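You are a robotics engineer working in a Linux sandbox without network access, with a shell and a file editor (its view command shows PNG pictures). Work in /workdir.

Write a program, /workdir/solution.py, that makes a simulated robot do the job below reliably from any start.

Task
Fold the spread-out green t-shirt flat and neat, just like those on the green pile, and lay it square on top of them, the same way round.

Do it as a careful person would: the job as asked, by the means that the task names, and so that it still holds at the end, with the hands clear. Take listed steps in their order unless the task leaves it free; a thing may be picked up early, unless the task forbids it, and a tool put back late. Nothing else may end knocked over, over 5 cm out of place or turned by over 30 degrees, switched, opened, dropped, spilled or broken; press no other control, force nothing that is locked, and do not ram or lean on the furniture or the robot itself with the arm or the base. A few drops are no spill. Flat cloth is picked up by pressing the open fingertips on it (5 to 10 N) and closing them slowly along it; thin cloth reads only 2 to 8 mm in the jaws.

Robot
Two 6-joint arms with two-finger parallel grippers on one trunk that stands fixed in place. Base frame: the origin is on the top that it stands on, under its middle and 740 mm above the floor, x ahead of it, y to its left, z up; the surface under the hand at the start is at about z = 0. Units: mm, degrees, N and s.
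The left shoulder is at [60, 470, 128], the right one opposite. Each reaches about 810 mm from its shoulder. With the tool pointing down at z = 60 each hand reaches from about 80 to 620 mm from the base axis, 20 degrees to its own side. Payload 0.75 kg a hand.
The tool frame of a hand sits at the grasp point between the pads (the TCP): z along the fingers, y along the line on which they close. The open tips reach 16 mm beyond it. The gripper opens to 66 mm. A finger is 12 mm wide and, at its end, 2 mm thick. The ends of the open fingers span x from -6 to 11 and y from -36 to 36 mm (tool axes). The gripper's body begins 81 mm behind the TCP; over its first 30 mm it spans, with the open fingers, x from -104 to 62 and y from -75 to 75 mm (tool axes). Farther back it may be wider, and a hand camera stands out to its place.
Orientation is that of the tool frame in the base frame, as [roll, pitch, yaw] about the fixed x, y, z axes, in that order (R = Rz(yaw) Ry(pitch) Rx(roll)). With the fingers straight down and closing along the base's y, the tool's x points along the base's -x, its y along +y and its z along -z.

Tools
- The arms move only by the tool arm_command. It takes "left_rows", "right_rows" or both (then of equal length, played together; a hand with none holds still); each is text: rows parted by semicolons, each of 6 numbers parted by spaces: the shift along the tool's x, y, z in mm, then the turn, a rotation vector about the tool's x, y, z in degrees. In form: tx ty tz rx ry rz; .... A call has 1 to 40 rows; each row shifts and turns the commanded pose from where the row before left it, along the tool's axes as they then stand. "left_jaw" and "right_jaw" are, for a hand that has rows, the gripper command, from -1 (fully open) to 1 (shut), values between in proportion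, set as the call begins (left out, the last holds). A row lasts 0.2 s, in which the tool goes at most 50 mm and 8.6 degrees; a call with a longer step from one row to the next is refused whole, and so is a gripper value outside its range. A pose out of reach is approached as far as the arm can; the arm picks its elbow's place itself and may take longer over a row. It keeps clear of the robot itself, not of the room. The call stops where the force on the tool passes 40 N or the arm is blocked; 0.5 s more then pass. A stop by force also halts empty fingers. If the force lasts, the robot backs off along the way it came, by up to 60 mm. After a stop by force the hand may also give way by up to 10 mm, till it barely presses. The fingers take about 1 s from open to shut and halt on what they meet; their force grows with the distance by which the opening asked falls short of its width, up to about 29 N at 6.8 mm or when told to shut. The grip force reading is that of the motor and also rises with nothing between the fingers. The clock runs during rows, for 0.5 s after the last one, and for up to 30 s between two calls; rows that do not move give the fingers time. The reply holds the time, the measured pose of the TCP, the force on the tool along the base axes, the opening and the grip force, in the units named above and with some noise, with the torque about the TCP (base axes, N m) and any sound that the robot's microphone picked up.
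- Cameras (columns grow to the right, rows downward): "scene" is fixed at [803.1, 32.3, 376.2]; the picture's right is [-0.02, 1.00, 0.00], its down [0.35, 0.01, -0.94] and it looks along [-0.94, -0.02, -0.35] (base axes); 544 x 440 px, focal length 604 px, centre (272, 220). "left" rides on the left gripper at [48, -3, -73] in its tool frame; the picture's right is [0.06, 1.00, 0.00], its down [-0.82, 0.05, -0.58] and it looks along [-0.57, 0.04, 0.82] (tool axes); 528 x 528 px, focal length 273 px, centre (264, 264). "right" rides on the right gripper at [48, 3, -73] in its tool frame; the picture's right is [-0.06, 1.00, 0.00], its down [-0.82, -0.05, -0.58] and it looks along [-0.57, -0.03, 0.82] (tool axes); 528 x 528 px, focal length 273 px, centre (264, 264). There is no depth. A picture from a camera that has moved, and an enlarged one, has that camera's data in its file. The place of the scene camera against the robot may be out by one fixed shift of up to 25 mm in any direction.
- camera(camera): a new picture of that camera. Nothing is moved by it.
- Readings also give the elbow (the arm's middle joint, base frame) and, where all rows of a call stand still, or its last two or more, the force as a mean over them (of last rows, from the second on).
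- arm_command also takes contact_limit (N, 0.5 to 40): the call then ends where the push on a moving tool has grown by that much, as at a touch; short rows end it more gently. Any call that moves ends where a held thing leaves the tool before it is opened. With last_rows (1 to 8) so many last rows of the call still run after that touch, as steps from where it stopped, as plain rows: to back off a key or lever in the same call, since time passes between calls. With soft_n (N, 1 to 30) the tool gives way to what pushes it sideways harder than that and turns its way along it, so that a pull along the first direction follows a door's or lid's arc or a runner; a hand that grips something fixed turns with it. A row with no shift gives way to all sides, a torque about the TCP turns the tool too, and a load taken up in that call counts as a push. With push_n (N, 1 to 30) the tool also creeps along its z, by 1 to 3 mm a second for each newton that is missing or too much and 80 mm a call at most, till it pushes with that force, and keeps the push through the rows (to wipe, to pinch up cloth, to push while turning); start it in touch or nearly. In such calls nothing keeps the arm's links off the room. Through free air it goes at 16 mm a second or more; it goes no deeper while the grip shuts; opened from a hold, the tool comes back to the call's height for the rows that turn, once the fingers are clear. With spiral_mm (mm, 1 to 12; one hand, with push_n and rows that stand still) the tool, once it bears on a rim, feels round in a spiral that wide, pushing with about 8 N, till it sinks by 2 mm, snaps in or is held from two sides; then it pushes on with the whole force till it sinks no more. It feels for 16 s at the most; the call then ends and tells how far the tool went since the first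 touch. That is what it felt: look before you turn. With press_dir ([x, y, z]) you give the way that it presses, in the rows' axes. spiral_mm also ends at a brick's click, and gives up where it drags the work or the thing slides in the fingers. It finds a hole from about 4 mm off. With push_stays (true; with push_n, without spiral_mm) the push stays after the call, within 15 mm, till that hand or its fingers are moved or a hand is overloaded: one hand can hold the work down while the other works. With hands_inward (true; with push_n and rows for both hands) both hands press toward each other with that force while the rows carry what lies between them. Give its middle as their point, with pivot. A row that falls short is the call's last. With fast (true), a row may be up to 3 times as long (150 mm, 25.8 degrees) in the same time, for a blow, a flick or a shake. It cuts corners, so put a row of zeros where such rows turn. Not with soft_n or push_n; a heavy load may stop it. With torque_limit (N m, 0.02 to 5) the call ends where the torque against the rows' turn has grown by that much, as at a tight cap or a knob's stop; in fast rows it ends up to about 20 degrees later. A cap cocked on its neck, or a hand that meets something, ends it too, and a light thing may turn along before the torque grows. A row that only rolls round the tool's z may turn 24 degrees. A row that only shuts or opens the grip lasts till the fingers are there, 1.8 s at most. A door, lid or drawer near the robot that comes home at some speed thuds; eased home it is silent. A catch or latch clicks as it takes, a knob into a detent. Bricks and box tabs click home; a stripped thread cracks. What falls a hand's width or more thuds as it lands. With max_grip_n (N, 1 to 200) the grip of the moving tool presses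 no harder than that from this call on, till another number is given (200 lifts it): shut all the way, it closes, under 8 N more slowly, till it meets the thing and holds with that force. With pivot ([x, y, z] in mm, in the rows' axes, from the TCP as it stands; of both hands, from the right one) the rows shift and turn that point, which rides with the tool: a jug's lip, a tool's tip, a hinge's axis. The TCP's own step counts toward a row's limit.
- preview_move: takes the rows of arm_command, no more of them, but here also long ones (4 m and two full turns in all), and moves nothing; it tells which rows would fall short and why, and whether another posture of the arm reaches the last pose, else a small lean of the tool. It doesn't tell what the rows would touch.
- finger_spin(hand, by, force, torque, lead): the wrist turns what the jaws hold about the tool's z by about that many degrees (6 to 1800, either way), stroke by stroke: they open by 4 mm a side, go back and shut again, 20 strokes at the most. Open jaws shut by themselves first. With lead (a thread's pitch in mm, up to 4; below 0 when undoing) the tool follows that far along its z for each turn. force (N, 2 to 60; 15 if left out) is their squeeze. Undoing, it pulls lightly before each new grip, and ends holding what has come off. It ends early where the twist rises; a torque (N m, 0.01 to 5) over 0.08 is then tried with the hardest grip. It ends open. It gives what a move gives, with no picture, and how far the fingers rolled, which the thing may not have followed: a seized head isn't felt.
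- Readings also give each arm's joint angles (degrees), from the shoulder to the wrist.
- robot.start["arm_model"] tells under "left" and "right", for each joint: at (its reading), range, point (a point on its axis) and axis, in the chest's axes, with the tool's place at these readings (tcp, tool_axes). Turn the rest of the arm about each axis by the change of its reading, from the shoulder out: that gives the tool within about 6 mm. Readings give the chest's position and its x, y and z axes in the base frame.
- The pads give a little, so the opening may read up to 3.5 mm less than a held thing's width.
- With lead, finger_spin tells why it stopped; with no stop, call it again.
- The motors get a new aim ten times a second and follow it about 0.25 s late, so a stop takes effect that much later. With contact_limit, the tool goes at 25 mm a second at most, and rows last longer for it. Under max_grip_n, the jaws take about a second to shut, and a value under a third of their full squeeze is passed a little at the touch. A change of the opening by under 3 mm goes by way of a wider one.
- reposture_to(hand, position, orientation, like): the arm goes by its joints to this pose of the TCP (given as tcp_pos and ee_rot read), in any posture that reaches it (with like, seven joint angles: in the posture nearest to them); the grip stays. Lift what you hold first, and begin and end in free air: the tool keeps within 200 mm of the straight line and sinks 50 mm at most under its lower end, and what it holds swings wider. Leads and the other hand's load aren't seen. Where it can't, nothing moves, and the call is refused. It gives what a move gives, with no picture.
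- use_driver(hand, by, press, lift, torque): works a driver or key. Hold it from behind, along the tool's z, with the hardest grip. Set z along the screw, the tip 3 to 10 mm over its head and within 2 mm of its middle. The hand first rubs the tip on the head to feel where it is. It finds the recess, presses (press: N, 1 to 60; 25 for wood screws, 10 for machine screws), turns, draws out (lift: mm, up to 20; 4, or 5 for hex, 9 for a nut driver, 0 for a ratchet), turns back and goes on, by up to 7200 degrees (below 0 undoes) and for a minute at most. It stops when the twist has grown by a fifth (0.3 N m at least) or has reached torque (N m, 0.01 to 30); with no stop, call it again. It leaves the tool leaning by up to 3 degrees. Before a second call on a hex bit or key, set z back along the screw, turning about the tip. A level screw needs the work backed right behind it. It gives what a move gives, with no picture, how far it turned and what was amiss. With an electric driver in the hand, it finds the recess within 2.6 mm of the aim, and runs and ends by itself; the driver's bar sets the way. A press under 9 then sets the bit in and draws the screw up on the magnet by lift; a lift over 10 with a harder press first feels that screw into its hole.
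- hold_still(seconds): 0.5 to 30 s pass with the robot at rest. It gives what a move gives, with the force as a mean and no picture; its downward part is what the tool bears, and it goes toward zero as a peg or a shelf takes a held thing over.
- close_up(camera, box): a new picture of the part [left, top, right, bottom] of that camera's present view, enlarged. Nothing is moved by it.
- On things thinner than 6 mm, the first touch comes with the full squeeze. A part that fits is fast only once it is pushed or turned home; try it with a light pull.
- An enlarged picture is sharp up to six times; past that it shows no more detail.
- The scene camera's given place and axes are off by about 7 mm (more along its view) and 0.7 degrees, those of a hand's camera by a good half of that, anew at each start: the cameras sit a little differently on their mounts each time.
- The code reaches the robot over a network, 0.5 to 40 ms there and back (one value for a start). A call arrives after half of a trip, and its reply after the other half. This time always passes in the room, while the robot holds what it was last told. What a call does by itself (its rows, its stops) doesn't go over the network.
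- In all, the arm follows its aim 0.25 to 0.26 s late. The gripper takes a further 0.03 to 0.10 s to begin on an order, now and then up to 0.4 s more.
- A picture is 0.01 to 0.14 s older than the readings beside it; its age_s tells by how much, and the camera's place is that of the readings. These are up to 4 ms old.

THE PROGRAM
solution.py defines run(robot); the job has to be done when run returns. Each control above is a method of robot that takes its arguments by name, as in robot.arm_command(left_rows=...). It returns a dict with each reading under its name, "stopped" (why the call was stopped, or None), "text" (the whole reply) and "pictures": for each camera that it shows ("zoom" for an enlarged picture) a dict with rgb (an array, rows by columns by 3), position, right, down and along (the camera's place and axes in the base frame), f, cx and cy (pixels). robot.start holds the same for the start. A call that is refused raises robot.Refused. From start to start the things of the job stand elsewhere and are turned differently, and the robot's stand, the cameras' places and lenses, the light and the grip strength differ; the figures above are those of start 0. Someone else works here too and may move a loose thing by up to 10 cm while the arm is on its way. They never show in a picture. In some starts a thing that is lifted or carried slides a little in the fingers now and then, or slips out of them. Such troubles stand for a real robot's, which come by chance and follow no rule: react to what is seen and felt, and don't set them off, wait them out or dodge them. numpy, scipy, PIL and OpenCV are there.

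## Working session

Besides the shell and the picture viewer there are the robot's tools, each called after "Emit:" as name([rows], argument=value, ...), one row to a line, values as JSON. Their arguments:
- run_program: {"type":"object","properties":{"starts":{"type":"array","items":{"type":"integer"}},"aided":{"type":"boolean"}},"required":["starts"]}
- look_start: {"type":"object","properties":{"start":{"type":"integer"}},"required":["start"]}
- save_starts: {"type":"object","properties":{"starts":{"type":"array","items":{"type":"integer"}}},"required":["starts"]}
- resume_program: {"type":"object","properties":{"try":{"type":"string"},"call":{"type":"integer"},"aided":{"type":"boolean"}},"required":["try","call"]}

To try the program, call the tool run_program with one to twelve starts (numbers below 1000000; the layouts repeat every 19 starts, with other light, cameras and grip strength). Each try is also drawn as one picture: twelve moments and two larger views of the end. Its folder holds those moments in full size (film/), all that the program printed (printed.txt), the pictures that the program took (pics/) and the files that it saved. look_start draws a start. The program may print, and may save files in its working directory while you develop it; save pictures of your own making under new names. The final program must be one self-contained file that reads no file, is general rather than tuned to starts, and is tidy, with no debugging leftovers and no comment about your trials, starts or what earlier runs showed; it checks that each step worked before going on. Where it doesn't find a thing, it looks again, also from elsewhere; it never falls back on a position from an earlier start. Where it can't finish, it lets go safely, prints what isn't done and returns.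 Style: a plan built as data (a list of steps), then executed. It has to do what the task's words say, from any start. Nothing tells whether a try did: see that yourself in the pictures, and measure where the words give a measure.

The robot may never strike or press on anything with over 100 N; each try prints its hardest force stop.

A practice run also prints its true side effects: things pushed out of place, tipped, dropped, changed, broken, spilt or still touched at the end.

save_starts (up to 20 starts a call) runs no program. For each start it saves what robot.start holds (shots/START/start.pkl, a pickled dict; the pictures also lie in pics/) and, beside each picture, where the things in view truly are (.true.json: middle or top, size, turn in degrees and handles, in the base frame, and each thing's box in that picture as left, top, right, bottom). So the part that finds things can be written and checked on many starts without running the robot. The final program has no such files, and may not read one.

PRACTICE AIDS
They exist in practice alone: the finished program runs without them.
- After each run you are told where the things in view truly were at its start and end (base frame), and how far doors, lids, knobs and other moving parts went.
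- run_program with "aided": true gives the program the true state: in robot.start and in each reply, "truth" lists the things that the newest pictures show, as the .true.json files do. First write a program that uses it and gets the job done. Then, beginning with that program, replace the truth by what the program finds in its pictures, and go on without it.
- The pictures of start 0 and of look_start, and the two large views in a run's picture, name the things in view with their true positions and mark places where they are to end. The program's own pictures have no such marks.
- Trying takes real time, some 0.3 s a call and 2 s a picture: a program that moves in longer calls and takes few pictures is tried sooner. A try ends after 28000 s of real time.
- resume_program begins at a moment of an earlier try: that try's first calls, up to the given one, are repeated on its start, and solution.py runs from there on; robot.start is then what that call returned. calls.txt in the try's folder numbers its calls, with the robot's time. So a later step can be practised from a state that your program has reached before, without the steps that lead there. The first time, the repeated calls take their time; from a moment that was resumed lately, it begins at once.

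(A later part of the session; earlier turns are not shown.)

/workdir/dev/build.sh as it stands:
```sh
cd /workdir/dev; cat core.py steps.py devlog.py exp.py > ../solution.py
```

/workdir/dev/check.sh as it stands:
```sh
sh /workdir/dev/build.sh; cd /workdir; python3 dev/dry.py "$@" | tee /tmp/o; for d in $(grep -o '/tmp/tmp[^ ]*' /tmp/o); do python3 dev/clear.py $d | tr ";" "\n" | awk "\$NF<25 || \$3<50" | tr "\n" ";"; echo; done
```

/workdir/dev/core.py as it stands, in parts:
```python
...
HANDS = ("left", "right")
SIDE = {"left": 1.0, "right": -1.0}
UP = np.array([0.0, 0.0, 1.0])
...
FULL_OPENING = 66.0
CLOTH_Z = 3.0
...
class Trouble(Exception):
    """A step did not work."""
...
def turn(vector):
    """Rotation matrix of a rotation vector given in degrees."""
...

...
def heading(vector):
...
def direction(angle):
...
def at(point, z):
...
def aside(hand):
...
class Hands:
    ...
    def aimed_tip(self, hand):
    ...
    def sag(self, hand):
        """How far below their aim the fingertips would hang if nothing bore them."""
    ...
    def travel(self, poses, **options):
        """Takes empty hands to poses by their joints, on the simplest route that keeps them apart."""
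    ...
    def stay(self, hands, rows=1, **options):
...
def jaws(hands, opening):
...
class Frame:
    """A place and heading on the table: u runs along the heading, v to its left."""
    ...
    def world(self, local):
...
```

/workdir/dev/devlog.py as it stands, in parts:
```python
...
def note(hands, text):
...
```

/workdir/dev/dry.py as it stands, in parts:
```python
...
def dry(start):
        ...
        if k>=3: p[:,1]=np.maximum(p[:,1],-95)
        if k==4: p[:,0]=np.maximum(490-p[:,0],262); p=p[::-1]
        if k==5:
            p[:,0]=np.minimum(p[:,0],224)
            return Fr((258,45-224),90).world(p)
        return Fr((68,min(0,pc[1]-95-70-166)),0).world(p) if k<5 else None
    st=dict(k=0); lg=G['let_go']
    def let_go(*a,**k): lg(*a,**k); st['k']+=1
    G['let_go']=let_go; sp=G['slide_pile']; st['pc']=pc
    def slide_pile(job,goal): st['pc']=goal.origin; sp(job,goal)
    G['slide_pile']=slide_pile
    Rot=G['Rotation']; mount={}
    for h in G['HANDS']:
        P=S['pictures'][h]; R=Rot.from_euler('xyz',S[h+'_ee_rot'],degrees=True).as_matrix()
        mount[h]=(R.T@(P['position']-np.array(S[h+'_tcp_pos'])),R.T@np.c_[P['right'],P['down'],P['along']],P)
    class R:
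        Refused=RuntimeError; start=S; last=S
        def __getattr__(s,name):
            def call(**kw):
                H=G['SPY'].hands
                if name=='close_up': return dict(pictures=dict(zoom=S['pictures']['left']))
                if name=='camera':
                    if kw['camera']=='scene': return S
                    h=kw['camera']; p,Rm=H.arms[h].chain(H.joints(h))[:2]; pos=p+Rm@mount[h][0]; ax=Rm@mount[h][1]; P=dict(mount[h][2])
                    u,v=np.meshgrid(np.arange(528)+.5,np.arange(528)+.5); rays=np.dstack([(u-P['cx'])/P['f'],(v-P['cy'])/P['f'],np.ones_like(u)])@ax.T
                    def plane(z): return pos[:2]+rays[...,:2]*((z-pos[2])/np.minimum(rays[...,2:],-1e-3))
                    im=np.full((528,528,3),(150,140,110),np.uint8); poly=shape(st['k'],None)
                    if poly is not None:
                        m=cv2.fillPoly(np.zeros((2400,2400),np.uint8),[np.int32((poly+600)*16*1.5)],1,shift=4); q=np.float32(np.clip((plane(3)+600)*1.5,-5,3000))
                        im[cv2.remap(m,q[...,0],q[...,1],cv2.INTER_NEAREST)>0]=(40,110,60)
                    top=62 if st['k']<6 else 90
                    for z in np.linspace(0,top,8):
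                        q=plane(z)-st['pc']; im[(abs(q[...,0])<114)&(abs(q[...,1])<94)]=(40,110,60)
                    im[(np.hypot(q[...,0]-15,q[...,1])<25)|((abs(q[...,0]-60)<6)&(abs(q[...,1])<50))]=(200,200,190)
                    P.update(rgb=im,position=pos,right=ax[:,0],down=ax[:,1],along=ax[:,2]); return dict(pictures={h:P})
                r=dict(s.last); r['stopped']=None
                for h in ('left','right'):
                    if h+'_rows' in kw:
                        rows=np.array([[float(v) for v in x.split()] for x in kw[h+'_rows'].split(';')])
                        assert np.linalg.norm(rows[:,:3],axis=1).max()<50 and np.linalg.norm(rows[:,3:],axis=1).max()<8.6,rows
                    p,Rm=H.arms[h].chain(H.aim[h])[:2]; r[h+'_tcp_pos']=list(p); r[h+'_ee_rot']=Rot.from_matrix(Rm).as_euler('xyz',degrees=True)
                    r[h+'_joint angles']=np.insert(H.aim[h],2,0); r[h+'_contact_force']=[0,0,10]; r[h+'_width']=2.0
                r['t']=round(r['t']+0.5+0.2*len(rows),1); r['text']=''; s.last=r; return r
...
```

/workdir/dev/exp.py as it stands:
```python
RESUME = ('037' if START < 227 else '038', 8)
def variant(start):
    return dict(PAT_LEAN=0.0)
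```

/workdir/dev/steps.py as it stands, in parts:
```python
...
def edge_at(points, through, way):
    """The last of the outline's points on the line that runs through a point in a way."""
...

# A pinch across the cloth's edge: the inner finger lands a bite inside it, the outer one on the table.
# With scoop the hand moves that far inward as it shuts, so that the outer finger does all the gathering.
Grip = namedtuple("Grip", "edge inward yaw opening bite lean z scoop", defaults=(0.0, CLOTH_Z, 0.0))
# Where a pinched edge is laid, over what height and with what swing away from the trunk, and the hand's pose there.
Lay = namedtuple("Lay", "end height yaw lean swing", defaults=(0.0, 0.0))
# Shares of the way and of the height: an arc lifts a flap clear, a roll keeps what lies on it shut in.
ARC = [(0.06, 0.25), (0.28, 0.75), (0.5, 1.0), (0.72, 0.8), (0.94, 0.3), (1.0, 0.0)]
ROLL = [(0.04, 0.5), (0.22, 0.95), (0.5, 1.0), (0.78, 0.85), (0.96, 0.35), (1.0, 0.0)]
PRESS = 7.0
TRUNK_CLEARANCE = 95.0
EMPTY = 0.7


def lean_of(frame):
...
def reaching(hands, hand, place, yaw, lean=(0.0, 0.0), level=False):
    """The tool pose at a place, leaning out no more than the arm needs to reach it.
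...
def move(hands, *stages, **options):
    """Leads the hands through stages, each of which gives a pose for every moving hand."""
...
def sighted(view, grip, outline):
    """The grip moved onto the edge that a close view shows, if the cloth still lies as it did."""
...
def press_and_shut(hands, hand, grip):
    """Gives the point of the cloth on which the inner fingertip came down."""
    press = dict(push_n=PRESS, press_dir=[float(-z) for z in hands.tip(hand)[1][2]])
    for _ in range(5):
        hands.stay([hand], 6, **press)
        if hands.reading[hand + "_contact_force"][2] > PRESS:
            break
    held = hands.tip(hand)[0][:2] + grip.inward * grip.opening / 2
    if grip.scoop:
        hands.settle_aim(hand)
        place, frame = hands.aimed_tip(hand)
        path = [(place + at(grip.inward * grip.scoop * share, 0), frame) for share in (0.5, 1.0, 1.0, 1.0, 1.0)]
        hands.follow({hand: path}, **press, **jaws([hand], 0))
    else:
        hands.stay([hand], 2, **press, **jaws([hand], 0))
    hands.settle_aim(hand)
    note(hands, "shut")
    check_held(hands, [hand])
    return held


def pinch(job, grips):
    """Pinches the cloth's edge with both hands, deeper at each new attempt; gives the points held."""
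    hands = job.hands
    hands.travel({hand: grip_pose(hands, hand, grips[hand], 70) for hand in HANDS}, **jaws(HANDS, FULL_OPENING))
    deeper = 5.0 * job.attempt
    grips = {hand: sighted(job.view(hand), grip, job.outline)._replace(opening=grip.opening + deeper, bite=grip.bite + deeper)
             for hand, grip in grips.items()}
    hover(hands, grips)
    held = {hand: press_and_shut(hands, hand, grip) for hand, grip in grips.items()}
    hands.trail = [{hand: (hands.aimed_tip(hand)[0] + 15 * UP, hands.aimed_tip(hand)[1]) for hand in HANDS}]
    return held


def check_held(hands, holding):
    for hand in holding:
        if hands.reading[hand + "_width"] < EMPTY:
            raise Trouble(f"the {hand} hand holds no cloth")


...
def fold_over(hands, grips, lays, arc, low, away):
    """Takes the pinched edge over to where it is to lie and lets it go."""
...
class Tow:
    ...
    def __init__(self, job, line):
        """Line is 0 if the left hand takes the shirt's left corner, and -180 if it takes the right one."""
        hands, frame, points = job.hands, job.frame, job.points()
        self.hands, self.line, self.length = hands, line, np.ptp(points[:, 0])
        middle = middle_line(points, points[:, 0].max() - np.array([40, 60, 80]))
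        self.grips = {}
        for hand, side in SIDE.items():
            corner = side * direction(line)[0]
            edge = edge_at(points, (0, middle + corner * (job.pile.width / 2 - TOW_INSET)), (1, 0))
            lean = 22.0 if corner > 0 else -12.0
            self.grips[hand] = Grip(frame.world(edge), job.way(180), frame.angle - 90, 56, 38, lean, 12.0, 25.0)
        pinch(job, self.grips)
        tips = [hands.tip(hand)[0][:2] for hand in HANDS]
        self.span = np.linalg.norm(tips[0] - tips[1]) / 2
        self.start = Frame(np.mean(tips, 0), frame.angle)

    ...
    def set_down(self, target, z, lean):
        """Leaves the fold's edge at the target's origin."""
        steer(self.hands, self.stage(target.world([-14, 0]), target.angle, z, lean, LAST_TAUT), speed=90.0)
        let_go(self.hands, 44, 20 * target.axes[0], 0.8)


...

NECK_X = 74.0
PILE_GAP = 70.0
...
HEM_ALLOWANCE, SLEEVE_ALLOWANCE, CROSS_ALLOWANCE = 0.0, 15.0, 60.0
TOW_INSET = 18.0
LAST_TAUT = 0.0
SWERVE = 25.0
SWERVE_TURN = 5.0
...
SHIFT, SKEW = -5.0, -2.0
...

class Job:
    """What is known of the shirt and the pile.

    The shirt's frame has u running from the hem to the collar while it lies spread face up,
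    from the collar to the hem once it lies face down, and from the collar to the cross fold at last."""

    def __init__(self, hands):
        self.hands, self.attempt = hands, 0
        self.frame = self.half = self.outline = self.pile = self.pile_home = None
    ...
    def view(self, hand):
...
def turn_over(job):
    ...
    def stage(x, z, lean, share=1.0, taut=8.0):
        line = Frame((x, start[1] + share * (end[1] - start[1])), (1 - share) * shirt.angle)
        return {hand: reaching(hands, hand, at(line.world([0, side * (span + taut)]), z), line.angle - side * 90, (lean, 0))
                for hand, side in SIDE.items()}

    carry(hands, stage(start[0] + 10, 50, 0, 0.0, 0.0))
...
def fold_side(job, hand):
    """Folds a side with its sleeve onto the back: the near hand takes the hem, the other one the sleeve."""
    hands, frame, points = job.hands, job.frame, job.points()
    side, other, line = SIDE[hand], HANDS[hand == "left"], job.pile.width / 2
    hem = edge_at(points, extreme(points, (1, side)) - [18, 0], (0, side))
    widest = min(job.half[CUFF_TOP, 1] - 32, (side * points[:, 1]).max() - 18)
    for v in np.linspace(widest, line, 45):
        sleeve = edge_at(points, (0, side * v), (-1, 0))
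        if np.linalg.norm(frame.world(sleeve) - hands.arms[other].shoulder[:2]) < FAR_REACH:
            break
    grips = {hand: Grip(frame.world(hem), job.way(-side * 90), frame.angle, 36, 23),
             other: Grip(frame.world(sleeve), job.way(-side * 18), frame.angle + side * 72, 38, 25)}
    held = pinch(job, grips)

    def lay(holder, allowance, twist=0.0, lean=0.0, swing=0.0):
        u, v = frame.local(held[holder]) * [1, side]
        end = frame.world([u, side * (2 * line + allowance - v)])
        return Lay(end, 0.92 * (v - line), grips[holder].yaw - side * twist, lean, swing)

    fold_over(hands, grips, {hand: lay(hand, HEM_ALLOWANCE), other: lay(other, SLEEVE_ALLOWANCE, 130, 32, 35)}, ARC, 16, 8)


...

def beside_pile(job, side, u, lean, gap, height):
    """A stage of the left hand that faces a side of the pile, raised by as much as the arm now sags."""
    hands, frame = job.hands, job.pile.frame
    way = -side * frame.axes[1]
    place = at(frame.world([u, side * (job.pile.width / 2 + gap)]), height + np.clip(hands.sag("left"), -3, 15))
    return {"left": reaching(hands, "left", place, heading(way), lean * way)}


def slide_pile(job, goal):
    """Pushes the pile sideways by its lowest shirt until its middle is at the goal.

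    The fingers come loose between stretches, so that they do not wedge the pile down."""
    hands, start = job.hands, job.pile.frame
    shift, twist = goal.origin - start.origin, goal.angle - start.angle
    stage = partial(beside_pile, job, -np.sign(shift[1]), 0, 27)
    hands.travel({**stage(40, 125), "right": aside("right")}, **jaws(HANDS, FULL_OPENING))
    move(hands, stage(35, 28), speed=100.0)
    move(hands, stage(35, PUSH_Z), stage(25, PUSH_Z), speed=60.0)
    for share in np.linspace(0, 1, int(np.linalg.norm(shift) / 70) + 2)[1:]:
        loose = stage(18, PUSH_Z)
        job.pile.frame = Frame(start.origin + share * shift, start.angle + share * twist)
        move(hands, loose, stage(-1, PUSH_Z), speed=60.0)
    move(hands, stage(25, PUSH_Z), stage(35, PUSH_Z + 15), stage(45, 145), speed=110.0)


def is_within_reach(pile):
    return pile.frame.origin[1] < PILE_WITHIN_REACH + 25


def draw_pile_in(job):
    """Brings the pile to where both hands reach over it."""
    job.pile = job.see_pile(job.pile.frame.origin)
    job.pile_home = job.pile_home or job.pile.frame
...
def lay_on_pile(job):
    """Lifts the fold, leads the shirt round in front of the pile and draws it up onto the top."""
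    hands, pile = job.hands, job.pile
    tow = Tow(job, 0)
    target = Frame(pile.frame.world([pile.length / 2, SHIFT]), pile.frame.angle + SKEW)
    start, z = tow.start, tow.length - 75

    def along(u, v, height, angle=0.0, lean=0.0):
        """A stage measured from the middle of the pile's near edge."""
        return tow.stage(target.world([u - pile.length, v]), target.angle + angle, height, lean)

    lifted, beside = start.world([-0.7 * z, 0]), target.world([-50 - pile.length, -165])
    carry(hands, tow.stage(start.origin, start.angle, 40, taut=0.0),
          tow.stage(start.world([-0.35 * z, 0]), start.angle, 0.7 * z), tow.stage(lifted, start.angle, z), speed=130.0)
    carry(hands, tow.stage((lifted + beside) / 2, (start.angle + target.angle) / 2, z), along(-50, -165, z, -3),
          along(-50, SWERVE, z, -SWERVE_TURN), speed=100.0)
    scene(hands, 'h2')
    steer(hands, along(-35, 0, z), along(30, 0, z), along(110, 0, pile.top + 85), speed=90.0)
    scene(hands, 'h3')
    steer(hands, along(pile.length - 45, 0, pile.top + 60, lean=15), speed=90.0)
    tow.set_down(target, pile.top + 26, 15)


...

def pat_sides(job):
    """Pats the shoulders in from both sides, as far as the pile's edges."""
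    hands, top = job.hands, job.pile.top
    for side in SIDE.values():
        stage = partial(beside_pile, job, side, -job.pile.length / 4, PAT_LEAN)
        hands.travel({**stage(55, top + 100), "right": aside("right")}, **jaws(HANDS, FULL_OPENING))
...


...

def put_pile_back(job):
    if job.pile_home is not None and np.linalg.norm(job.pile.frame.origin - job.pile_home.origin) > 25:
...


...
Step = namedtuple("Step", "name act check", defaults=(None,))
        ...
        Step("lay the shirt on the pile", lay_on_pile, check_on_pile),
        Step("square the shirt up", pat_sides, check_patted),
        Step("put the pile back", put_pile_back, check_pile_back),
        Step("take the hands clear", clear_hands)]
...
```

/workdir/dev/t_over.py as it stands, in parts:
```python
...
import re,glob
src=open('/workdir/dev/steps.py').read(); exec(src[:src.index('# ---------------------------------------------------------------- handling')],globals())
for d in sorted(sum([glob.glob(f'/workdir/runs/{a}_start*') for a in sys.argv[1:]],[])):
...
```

View /workdir/pics/t.png

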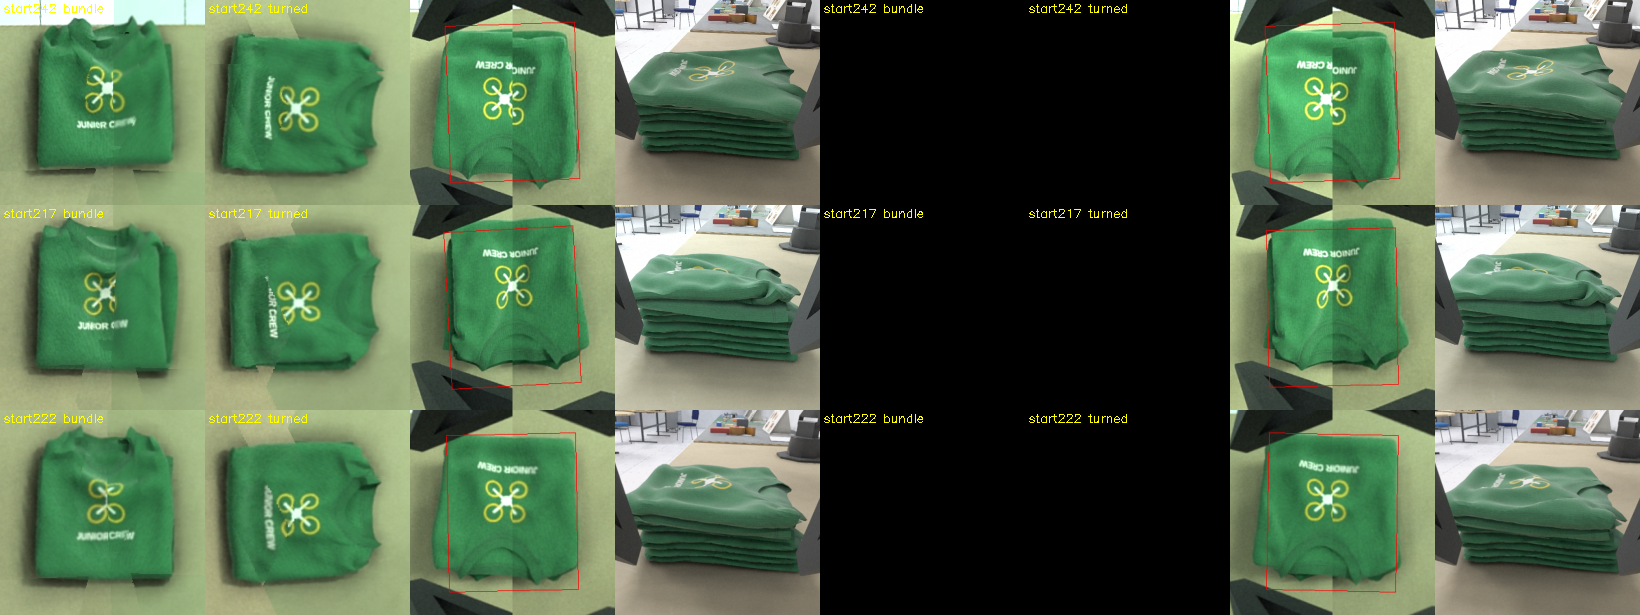

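```bash
cd /workdir; python3 - <<'EOF'
s=open('dev/steps.py').read()
def rep(a,b,n=1):
    global s
    assert s.count(a)==n,(a,s.count(a))
    s=s.replace(a,b)
a=s.index('def pat_sides'); b=s.index('def put_pile_back'); s=s[:a]+s[b:]
rep('''        Step("square the shirt up", pat_sides, check_patted),\n''','')
a=s.index('def beside_pile'); b=s.index('def is_within_reach')
s=s[:a]+'''def slide_pile(job, goal):
    """Pushes the pile sideways by its lowest shirt until its middle is at the goal.

    The fingers come loose between stretches, so that they do not wedge the pile down."""
    hands, pile, start = job.hands, job.pile, job.pile.frame
    shift, twist = goal.origin - start.origin, goal.angle - start.angle

    def stage(gap, height):
        """A stage beside the pile, raised by as much as the arm now sags."""
        way = np.sign(shift[1]) * pile.frame.axes[1]
        place = at(pile.frame.origin - way * (pile.width / 2 + gap), height + np.clip(hands.sag("left"), -3, 15))
        return {"left": reaching(hands, "left", place, heading(way), 27 * way)}

    hands.travel({**stage(40, 125), "right": aside("right")}, **jaws(HANDS, FULL_OPENING))
    move(hands, stage(35, 28), speed=100.0)
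    move(hands, stage(35, PUSH_Z), stage(25, PUSH_Z), speed=60.0)
    for share in np.linspace(0, 1, int(np.linalg.norm(shift) / 70) + 2)[1:]:
        loose = stage(18, PUSH_Z)
        pile.frame = Frame(start.origin + share * shift, start.angle + share * twist)
        move(hands, loose, stage(-1, PUSH_Z), speed=60.0)
    move(hands, stage(25, PUSH_Z), stage(35, PUSH_Z + 15), stage(45, 145), speed=110.0)


'''+s[b:]
a=s.index('NECK_X = 74.0'); b=s.index('class Job:')
s=s[:a]+'''# The face-down shirt has its neck this far from the trunk and its side this far from the pile.
NECK_X, PILE_GAP = 74.0, 70.0
# The farthest from its shoulder that a hand can pinch.
FAR_REACH = 722.0
# Cloth that goes into the round of a fold: at the sleeve and across the shirt.
SLEEVE_ALLOWANCE, CROSS_ALLOWANCE = 15.0, 60.0
ROLL_HEIGHT = 105.0
# Where the cross fold is left between the two quarter turns.
SIDEWAYS = Frame((258.0, 45.0), 90.0)
# Both hands reach over a pile at this y; it is pushed with the fingertips at this height.
PILE_WITHIN_REACH, PUSH_Z = 193.0, 10.0
# A shirt that is drawn in from the right trails crookedly; its fold is aimed off by this much.
AIM_OFF, AIM_TURN = -5.0, -2.0


'''+s[b:]
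rep("lay(hand, HEM_ALLOWANCE)","lay(hand)")
rep("def lay(holder, allowance, twist","def lay(holder, allowance=0.0, twist")
rep('''    fold_over(hands, grips, {hand: lay(hand), other: lay(other, SLEEVE_ALLOWANCE, 130, 32, 35)}, ARC, 16, 8)''',
'''    fold_over(hands, grips, {hand: lay(hand), other: lay(other, SLEEVE_ALLOWANCE, 130, 32, 35)}, ARC, 16, 8)''')
rep("z, lean, LAST_TAUT)","z, lean, taut=0.0)")
rep("pile.length / 2, SHIFT]), pile.frame.angle + SKEW)","pile.length / 2, AIM_OFF]), pile.frame.angle + AIM_TURN)")
rep("along(-50, SWERVE, z, -SWERVE_TURN)","along(-50, 25, z, -5)")
rep('''# With scoop the hand moves that far inward as it shuts, so that the outer finger does all the gathering.
Grip = namedtuple("Grip", "edge inward yaw opening bite lean z scoop", defaults=(0.0, CLOTH_Z, 0.0))
''','''# With scoop the hand moves that far inward as it shuts, so that the outer finger does all the gathering.
# The shut jaws have to read at least the thickness.
Grip = namedtuple("Grip", "edge inward yaw opening bite lean z scoop thickness", defaults=(0.0, CLOTH_Z, 0.0, EMPTY))
''')
rep('''PRESS = 7.0
TRUNK_CLEARANCE = 95.0
EMPTY = 0.7
''','')
rep('''# A pinch across the cloth's edge''','''PRESS = 7.0
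TRUNK_CLEARANCE = 95.0
# What the jaws read at the most with nothing in them, and at the least on all layers of the cross fold.
EMPTY, ALL_LAYERS = 0.7, 4.8
# A pinch across the cloth's edge''')
rep("    check_held(hands, [hand])\n","    check_held(hands, [hand], grip.thickness)\n")
rep('''def check_held(hands, holding):
    for hand in holding:
        if hands.reading[hand + "_width"] < EMPTY:
            raise Trouble(f"the {hand} hand holds no cloth")''','''def check_held(hands, holding, thickness=EMPTY):
    for hand in holding:
        if hands.reading[hand + "_width"] < thickness:
            raise Trouble(f"the {hand} hand holds too little cloth")''')
rep('''        self.grips = {}
        for hand, side in SIDE.items():
            corner = side * direction(line)[0]
            edge = edge_at(points, (0, middle + corner * (job.pile.width / 2 - TOW_INSET)), (1, 0))
            lean = 22.0 if corner > 0 else -12.0
            self.grips[hand] = Grip(frame.world(edge), job.way(180), frame.angle - 90, 56, 38, lean, 12.0, 25.0)
''','''        span = job.pile.width / 2 - 18 - 4 * job.attempt
        self.grips = {}
        for hand, side in SIDE.items():
            corner = side * direction(line)[0]
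            edge = frame.world(edge_at(points, (0, middle + corner * span), (1, 0)))
            self.grips[hand] = Grip(edge, job.way(180), frame.angle - 90, 56, 38, lean=22.0 if corner > 0 else -12.0,
                                    z=12.0, scoop=25.0, thickness=ALL_LAYERS - 1.5 * job.attempt)
''')
rep('''    deeper = 5.0 * job.attempt
    grips = {hand: sighted(job.view(hand), grip, job.outline)._replace(opening=grip.opening + deeper, bite=grip.bite + deeper)
             for hand, grip in grips.items()}
''','''    deeper = 5.0 * job.attempt
    grips = {hand: grip._replace(opening=grip.opening + deeper, bite=grip.bite + deeper) for hand, grip in grips.items()}
    grips = {hand: sighted(job.view(hand), grip, job.outline) for hand, grip in grips.items()}
''')
open('dev/steps.py','w').write(s)
open('dev/exp.py','w').write("RESUME = ('038', 8)\ndef variant(start):\n    return dict(X=0)\n")
EOF
cat > dev/final.sh <<'EOF'
cd /workdir/dev; cat core.py steps.py | grep -vE '^\s*(note|scene|profile)\(' > ../solution.py
EOF
sh dev/check.sh 231; sh dev/final.sh; awk 'length>120 {print FILENAME": "FNR": "length}' solution.py; python3 -m pyflakes solution.py 2>&1 | head; sed -n '462,760p' solution.py
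```

```text
While trying to turn the folded shirt sideways: the left hand holds too little cloth.
While trying to turn the folded shirt sideways: the left hand holds too little cloth.
While trying to lay the shirt on the pile: the left hand holds too little cloth.
While giving up: the right hand cannot reach [341.  33. 130.].
Gave up, as the right hand cannot reach [341.  33. 130.]. Not done: lay the shirt on the pile; put the pile back; take the hands clear.
231 /tmp/tmph2tu9quw_start231 [208] TROUBLE the right hand cannot reach [341. 33. 130.] t=304.1 | l [178. 9.8 130. ] aim [178. 9.8 130. ] Fz
 58: pole 48 arms 87; 79: pole 48 arms 87; 89: pole 62 arms -3; 211: pole 76 arms 24;
solution.py: 699: 121
solution.py: 928: 124
python3.13: No module named pyflakes
    x = np.zeros(34 + guess.size)
    for spread in (20.0, 8.0, 3.0, 1.5):
        def cost(x):
            miss = misses(x) / spread
            return np.r_[0.6 * np.sign(miss) * np.sqrt(np.log1p(miss * miss)), x]
        x = least_squares(cost, x, method="lm", max_nfev=10 * len(x), xtol=1e-3, ftol=1e-3).x
    errors, shirt, half = unpack(x)
    for hand in HANDS:
        arms[hand].errors = errors[hand]
    fits = [np.median(np.abs(part)) if len(part) else np.inf
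            for part in np.split(misses(x), np.cumsum([len(pixels) for pixels in edges])[:-1])]
    return shirt, half, np.array(fits)


def fit_outline(points, polygon, frame, turning=True):
    """The frame near the given one in which the points lie best on the polygon."""
    def moved(x):
        return Frame(frame.origin + x[:2], frame.angle + 0.3 * x[2] * turning)

    def misses(x):
        return np.r_[edge_distance(moved(x - 100).local(points), polygon), 0.01 * (x - 100)]

    x = np.full(3, 100.0)
    for spread in (25.0, 5.0):
        x = least_squares(misses, x, loss="cauchy", f_scale=spread).x
    return moved(x - 100)


def middle_of(points):
    return np.array(cv2.minAreaRect(np.float32(points))[0])


def extreme(points, way):
    return points[np.argmax(points @ np.asarray(way, float))]


def edge_at(points, through, way):
    """The last of the outline's points on the line that runs through a point in a way."""
    way = unit(way)
    near = points[np.abs((points - through) @ [-way[1], way[0]]) < 2.5]
    if not len(near):
        raise Trouble("the cloth does not lie where it should")
    return extreme(near, way)


def middle_line(points, stations):
    """How far to the left the middle between an outline's sides lies at these places along it."""
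    return np.mean([edge_at(points, (u, 0), (0, side))[1] for u in stations for side in (1, -1)])


def slant_of(points):
    """The heading of the middle between the sides of an outline that lies about the origin."""
    stations = np.array([40, 52, 64, 76])
    return heading([2 * stations.mean(), middle_line(points, stations) - middle_line(points, -stations)])


# ---------------------------------------------------------------- looking

# Fingertip place, yaw and lean of the left hand for looking; the right hand mirrors them.
SURVEY = [((200, 350, 170), -140, (25, -30)),
          ((460, 320, 210), -120, (15, 0)),
          ((450, 330, 190), -90, (-20, -40)),
          ((190, 210, 180), -90, (35, 10)),
          ((190, 340, 190), -20, (-30, -25)),
          ((190, 340, 380), -10, (0, -25))]
OVERVIEW = [((400, 165, 350), -175, (33, 0)), ((230, 165, 350), -175, (33, 0))]


def look_pose(hand, place, yaw, lean):
    side = SIDE[hand]
    return np.array(place) * [1, side, 1], tool(side * yaw, np.array(lean) * [1, side])


def look_from(hands, stations):
    views = []
    for station in stations:
        hands.travel({hand: look_pose(hand, *station) for hand in HANDS}, **jaws(HANDS, FULL_OPENING))
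        views += [View(hands, hand) for hand in HANDS]
    return views


def look_down_on(hands, place):
    """Views of the left hand: one at a slant, then straight down on both sides of a place."""
    side = 1 if place[1] > 300 else -1
    slant = at(place - [0, side * 215], 190), tool(side * 90)
    hands.travel({"left": slant, "right": aside("right")}, **jaws(HANDS, FULL_OPENING))
    views = [View(hands, "left")]
    for yaw in (side * 90.0, -side * 90.0):
        frame = tool(yaw, -35 * direction(yaw))
        poses = [(at(place - 110 * direction(yaw), z), frame) for z in range(370, 200, -20)]
        poses = [pose for pose in poses if hands.posture("left", pose) is not None]
        if not poses:
            raise Trouble("the pile is out of reach")
        hands.travel({"left": poses[0]}, **jaws(["left"], FULL_OPENING))
        views.append(View(hands, "left"))
    return views


def find_print(views, near):
    """The height at which the views agree on the print of a shirt, and the print's points."""
    grid = near + (np.stack(np.indices((160, 160)), -1) - 80) * 1.5
    masks = [cv2.GaussianBlur(np.float32(view.print), (0, 0), 1.0) for view in views]

    def seen_at(z):
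        points = np.dstack([grid, np.full(grid.shape[:2], z)])
        return np.array([view.sample(mask, points) for view, mask in zip(views, masks)])

    def agreement(z):
        seen = seen_at(z)
        return seen.min(0).sum() / (seen.max(0).sum() + 1)

    height = max(np.arange(16.0, 150.0), key=agreement)
    points = grid[seen_at(height).min(0) > 0.3]
    if len(points) < 80:
        raise Trouble("no folded shirt shows its print there")
    return height, points


class Pile:
    """The top of the pile: u runs from its middle toward the fold, away from the collar."""

    def __init__(self, views, near):
        self.top, self.print = find_print(views, near)
        mark = self.print.mean(0)
        patches = TopView(views[1:], self.top - 8, 1.5, agreement=0.9).patches()
        patches = [line for line in patches if cv2.pointPolygonTest(np.float32(line), tuple(mark), False) > 0]
        if not patches:
            raise Trouble("the pile's outline is not clear")
        middle, _, angle = cv2.minAreaRect(np.float32(patches[0]))
        angle = max(angle + np.arange(-360, 360, 90), key=lambda a: direction(a) @ (mark - middle))
        angle += slant_of(Frame(middle, angle).local(patches[0]))
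        self.frame = Frame(middle, (angle + 180) % 360 - 180)
        self.length, self.width = np.ptp(self.frame.local(patches[0]), axis=0)
        if not (150 < self.length < 300 and 130 < self.width < 260):
            raise Trouble("what was taken for the pile is not the size of a folded shirt")

    def box(self, margin):
        corners = np.array([[1, 1], [1, -1], [-1, -1], [-1, 1]]) * (np.array([self.length, self.width]) / 2 + margin)
        return np.array([at(corner, z) for corner in self.frame.world(corners) for z in (0, self.top)])


# ---------------------------------------------------------------- handling cloth

PRESS = 7.0
TRUNK_CLEARANCE = 95.0
# What the jaws read at the most with nothing in them, and at the least on all layers of the cross fold.
EMPTY, ALL_LAYERS = 0.7, 4.8
# A pinch across the cloth's edge: the inner finger lands a bite inside it, the outer one on the table.
# With scoop the hand moves that far inward as it shuts, so that the outer finger does all the gathering.
# The shut jaws have to read at least the thickness.
Grip = namedtuple("Grip", "edge inward yaw opening bite lean z scoop thickness", defaults=(0.0, CLOTH_Z, 0.0, EMPTY))
# Where a pinched edge is laid, over what height and with what swing away from the trunk, and the hand's pose there.
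Lay = namedtuple("Lay", "end height yaw lean swing", defaults=(0.0, 0.0))
# Shares of the way and of the height: an arc lifts a flap clear, a roll keeps what lies on it shut in.
ARC = [(0.06, 0.25), (0.28, 0.75), (0.5, 1.0), (0.72, 0.8), (0.94, 0.3), (1.0, 0.0)]
ROLL = [(0.04, 0.5), (0.22, 0.95), (0.5, 1.0), (0.78, 0.85), (0.96, 0.35), (1.0, 0.0)]


def lean_of(frame):
    return np.degrees(np.arccos(min(1.0, -frame[2, 2]))) * frame[:2, 2] / max(np.hypot(*frame[:2, 2]), 1e-6)


def reaching(hands, hand, place, yaw, lean=(0.0, 0.0), level=False):
    """The tool pose at a place, leaning out no more than the arm needs to reach it.

    With level, the lean keeps both fingertips at one height."""
    shoulder = hands.arms[hand].shoulder
    outward = unit((place - shoulder)[:2])
    if level and abs(direction(yaw) @ outward) > 0.5:
        outward = direction(yaw) * np.sign(direction(yaw) @ outward)
    for extra in np.arange(0.0, 80.0, 0.5):
        frame = tool(yaw, np.asarray(lean) + extra * outward)
        if np.linalg.norm(place - WRIST_TO_TIP * frame[:, 2] - shoulder) < EASY_REACH:
            return np.asarray(place, float), frame
    raise Trouble(f"the {hand} hand cannot reach {np.round(place)}")


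def move(hands, *stages, **options):
    """Leads the hands through stages, each of which gives a pose for every moving hand."""
    hands.follow({hand: [stage[hand] for stage in stages] for hand in stages[0]}, **options)


def grip_pose(hands, hand, grip, height):
    place = at(grip.edge + grip.inward * (grip.bite - grip.opening / 2), grip.z + height)
    return reaching(hands, hand, place, grip.yaw, grip.lean * direction(grip.yaw), level=height < 40)


def sighted(view, grip, outline):
    """The grip moved onto the edge that a close view shows, if the cloth still lies as it did."""
    points = view.on_plane(view.edge_pixels(), grip.z)
    across = (points - grip.edge) @ grip.inward
    beside = (points - grip.edge) @ [-grip.inward[1], grip.inward[0]]
    close = across[(np.abs(beside) < 6) & (np.abs(across) < 20)]
    known = outline[np.linalg.norm(outline - grip.edge, axis=1) < 70]
    if not len(close) or np.median(cKDTree(points).query(known)[0]) > 25:
        raise Trouble("the shirt has been moved")
    return grip._replace(edge=grip.edge + np.median(close) * grip.inward)


def hover(hands, grips):
    """Brings the open fingertips close over the grips, making up for how far the arms fall short."""
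    above = {hand: grip_pose(hands, hand, grip, 26) for hand, grip in grips.items()}
    openings = {key: value for hand, grip in grips.items() for key, value in jaws([hand], grip.opening).items()}
    move(hands, above, speed=100.0, **openings)
    close = {}
    for hand, grip in grips.items():
        place, frame = grip_pose(hands, hand, grip, 9)
        shortfall = np.clip(above[hand][0] - hands.tip(hand)[0], -10, [10, 10, 4])
        close[hand] = place + shortfall - 8 * frame[:, 2] * [1, 1, 0], frame
    move(hands, close, speed=60.0)


def press_and_shut(hands, hand, grip):
    """Gives the point of the cloth on which the inner fingertip came down."""
    press = dict(push_n=PRESS, press_dir=[float(-z) for z in hands.tip(hand)[1][2]])
    for _ in range(5):
        hands.stay([hand], 6, **press)
        if hands.reading[hand + "_contact_force"][2] > PRESS:
            break
    held = hands.tip(hand)[0][:2] + grip.inward * grip.opening / 2
    if grip.scoop:
        hands.settle_aim(hand)
        place, frame = hands.aimed_tip(hand)
        path = [(place + at(grip.inward * grip.scoop * share, 0), frame) for share in (0.5, 1.0, 1.0, 1.0, 1.0)]
        hands.follow({hand: path}, **press, **jaws([hand], 0))
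    else:
        hands.stay([hand], 2, **press, **jaws([hand], 0))
    hands.settle_aim(hand)
    check_held(hands, [hand], grip.thickness)
    return held


def pinch(job, grips):
    """Pinches the cloth's edge with both hands, deeper at each new attempt; gives the points held."""
    hands = job.hands
    hands.travel({hand: grip_pose(hands, hand, grips[hand], 70) for hand in HANDS}, **jaws(HANDS, FULL_OPENING))
    deeper = 5.0 * job.attempt
    grips = {hand: grip._replace(opening=grip.opening + deeper, bite=grip.bite + deeper) for hand, grip in grips.items()}
    grips = {hand: sighted(job.view(hand), grip, job.outline) for hand, grip in grips.items()}
    hover(hands, grips)
    held = {hand: press_and_shut(hands, hand, grip) for hand, grip in grips.items()}
    hands.trail = [{hand: (hands.aimed_tip(hand)[0] + 15 * UP, hands.aimed_tip(hand)[1]) for hand in HANDS}]
    return held


def check_held(hands, holding, thickness=EMPTY):
    for hand in holding:
        if hands.reading[hand + "_width"] < thickness:
            raise Trouble(f"the {hand} hand holds too little cloth")


def carry(hands, *stages, **options):
    move(hands, *stages, **options)
    hands.trail += stages
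    check_held(hands, HANDS)


def steer(hands, *stages, **options):
    """Carries from stage to stage, making up for how far the soft arms trail sideways."""
    for stage in stages:
        lags = np.array([hands.aimed_tip(hand)[0] - hands.tip(hand)[0] for hand in HANDS])[:, :2]
        across = unit((stage["left"][0] - stage["right"][0])[:2])
        lags = np.clip(lags - np.outer((lags - lags.mean(0)) @ across, across), -25, 25)
        ahead = {hand: (stage[hand][0] + at(lag, 0), stage[hand][1]) for hand, lag in zip(HANDS, lags)}
        carry(hands, ahead, **options)


def let_go(hands, opening, away, lean_kept=1.0):
    """Opens the jaws a little, draws them off the cloth's edge and lifts them."""
    hands.trail = []
    hands.stay(HANDS, 1, **jaws(HANDS, opening))
    stages = [{}, {}]
    for hand in HANDS:
        place, frame = hands.aimed_tip(hand)
        lean = lean_of(frame)
        yaw = heading(-(turn([-lean[1], lean[0], 0.0]) @ frame)[:, 0])
        for stage, height, share in zip(stages, (22, 80), (1.0, lean_kept)):
            stage[hand] = reaching(hands, hand, place + at(away, height), yaw, share * lean)
    move(hands, *stages)


def back_out(hands):
    """Takes what is still held back the way it came, lets it go and lifts the hands off it."""
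    trail, hands.trail = hands.trail, []
    if trail:
        move(hands, *trail[::-1], speed=110.0)
    hands.stay(HANDS, 1, **jaws(HANDS, FULL_OPENING))
    for hand in HANDS:
        place, frame = hands.aimed_tip(hand)
        if place[2] < 120:
            move(hands, {hand: (at(place, 130), frame)})


def fold_over(hands, grips, lays, arc, low, away):
    """Takes the pinched edge over to where it is to lie and lets it go."""
    starts = {hand: hands.tip(hand)[0][:2] for hand in HANDS}
    leans = {hand: lean_of(hands.aimed_tip(hand)[1]) @ direction(grips[hand].yaw) for hand in HANDS}

    def pose(hand, share, lift):
```

```bash
cd /workdir; python3 - <<'EOF'
s=open('dev/steps.py').read()
def rep(a,b,n=1):
    global s
    assert s.count(a)==n,(a,s.count(a))
    s=s.replace(a,b)
a=s.index('def let_go'); b=s.index('def fold_over')
s=s[:a]+'''def shifted(hands, hand, shift, lean_kept=1.0):
    """The pose at which a hand aims, shifted, and leaning farther out if it has to."""
    place, frame = hands.aimed_tip(hand)
    lean = lean_of(frame)
    yaw = heading(-(turn([-lean[1], lean[0], 0.0]) @ frame)[:, 0])
    return reaching(hands, hand, place + shift, yaw, lean_kept * lean)


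def let_go(hands, opening, away, lean_kept=1.0):
    """Opens the jaws a little, draws them off the cloth's edge and lifts them."""
    note(hands, "down")
    hands.trail = []
    hands.stay(HANDS, 1, **jaws(HANDS, opening))
    move(hands, {hand: shifted(hands, hand, at(away, 22)) for hand in HANDS},
         {hand: shifted(hands, hand, at(away, 80), lean_kept) for hand in HANDS})


def back_out(hands):
    """Takes what is still held back the way it came, lets it go and lifts the hands off it."""
    trail, hands.trail = hands.trail, []
    if trail:
        move(hands, *trail[::-1], speed=110.0)
    hands.stay(HANDS, 1, **jaws(HANDS, FULL_OPENING))
    rises = {hand: 110 - hands.aimed_tip(hand)[0][2] for hand in HANDS}
    if max(rises.values()) > 0:
        move(hands, {hand: shifted(hands, hand, rise * UP) for hand, rise in rises.items() if rise > 0})


'''+s[b:]
rep('''    deeper = 5.0 * job.attempt
    grips = {hand: grip._replace(opening=grip.opening + deeper, bite=grip.bite + deeper) for hand, grip in grips.items()}
''','''    more = 5.0 * job.attempt
    grips = {hand: grip._replace(opening=grip.opening + more, bite=grip.bite + more) for hand, grip in grips.items()}
''')
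rep('''        line = Frame((x, start[1] + share * (end[1] - start[1])), (1 - share) * shirt.angle)
        return {hand: reaching(hands, hand, at(line.world([0, side * (span + taut)]), z), line.angle - side * 90, (lean, 0))
                for hand, side in SIDE.items()}
''','''        line = Frame((x, start[1] + share * (end[1] - start[1])), (1 - share) * shirt.angle)
        tips = {hand: at(line.world([0, side * (span + taut)]), z) for hand, side in SIDE.items()}
        return {hand: reaching(hands, hand, tips[hand], line.angle - side * 90, (lean, 0)) for hand, side in SIDE.items()}
'''.replace("return {hand: reaching(hands, hand, tips[hand], line.angle - side * 90, (lean, 0)) for hand, side in SIDE.items()}","return {hand: reaching(hands, hand, tip, line.angle - SIDE[hand] * 90, (lean, 0)) for hand, tip in tips.items()}"))
open('dev/steps.py','w').write(s)
s=open('dev/dry.py').read()
rep("r[h+'_width']=2.0","r[h+'_width']=6.0")
rep("    G['let_go']=let_go;","""    FAIL=int(os.environ.get('FAIL',0)); ch=G['check_held']; cnt={}
    def check_held(*a):
        cnt[st['k']]=cnt.get(st['k'],0)+1
        if cnt[st['k']]==FAIL: raise G['Trouble']('test')
        ch(*a)
    G['check_held']=check_held
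    G['let_go']=let_go;""")
open('dev/dry.py','w').write(s)
EOF
sh dev/build.sh; nproc; for f in 1 2 3 4 5 6 7; do (FAIL=$f python3 dev/dry.py $((228+f*2)) $((229+f*2)) > /tmp/dry$f 2>&1 &) ; done; sleep 200; for f in 1 2 3 4 5 6 7; do echo "== $f"; grep -v ": test" /tmp/dry$f | cut -c1-200; done
```

```text
2
== 1
The shirt lies folded on the pile.
230 /tmp/tmpkg542c_b_start230 [326] STEP 9
== 2
The shirt lies folded on the pile.
232 /tmp/tmpvru7is02_start232 [342] STEP 9
== 3
The shirt lies folded on the pile.
234 /tmp/tmpp6krdu0q_start234 [350] STEP 9
== 4
The shirt lies folded on the pile.
236 /tmp/tmphvm5vl3r_start236 [358] STEP 9
== 5
The shirt lies folded on the pile.
238 /tmp/tmprbndqpcq_start238 [283] STEP 9
== 6
The shirt lies folded on the pile.
240 /tmp/tmp6q6bzm5o_start240 [257] STEP 9
== 7
The shirt lies folded on the pile.
242 /tmp/tmp0sh7b01z_start242 [232] STEP 9
The shirt lies folded on the pile.
243 /tmp/tmpykgh0lr0_start243 [230] STEP 9
```

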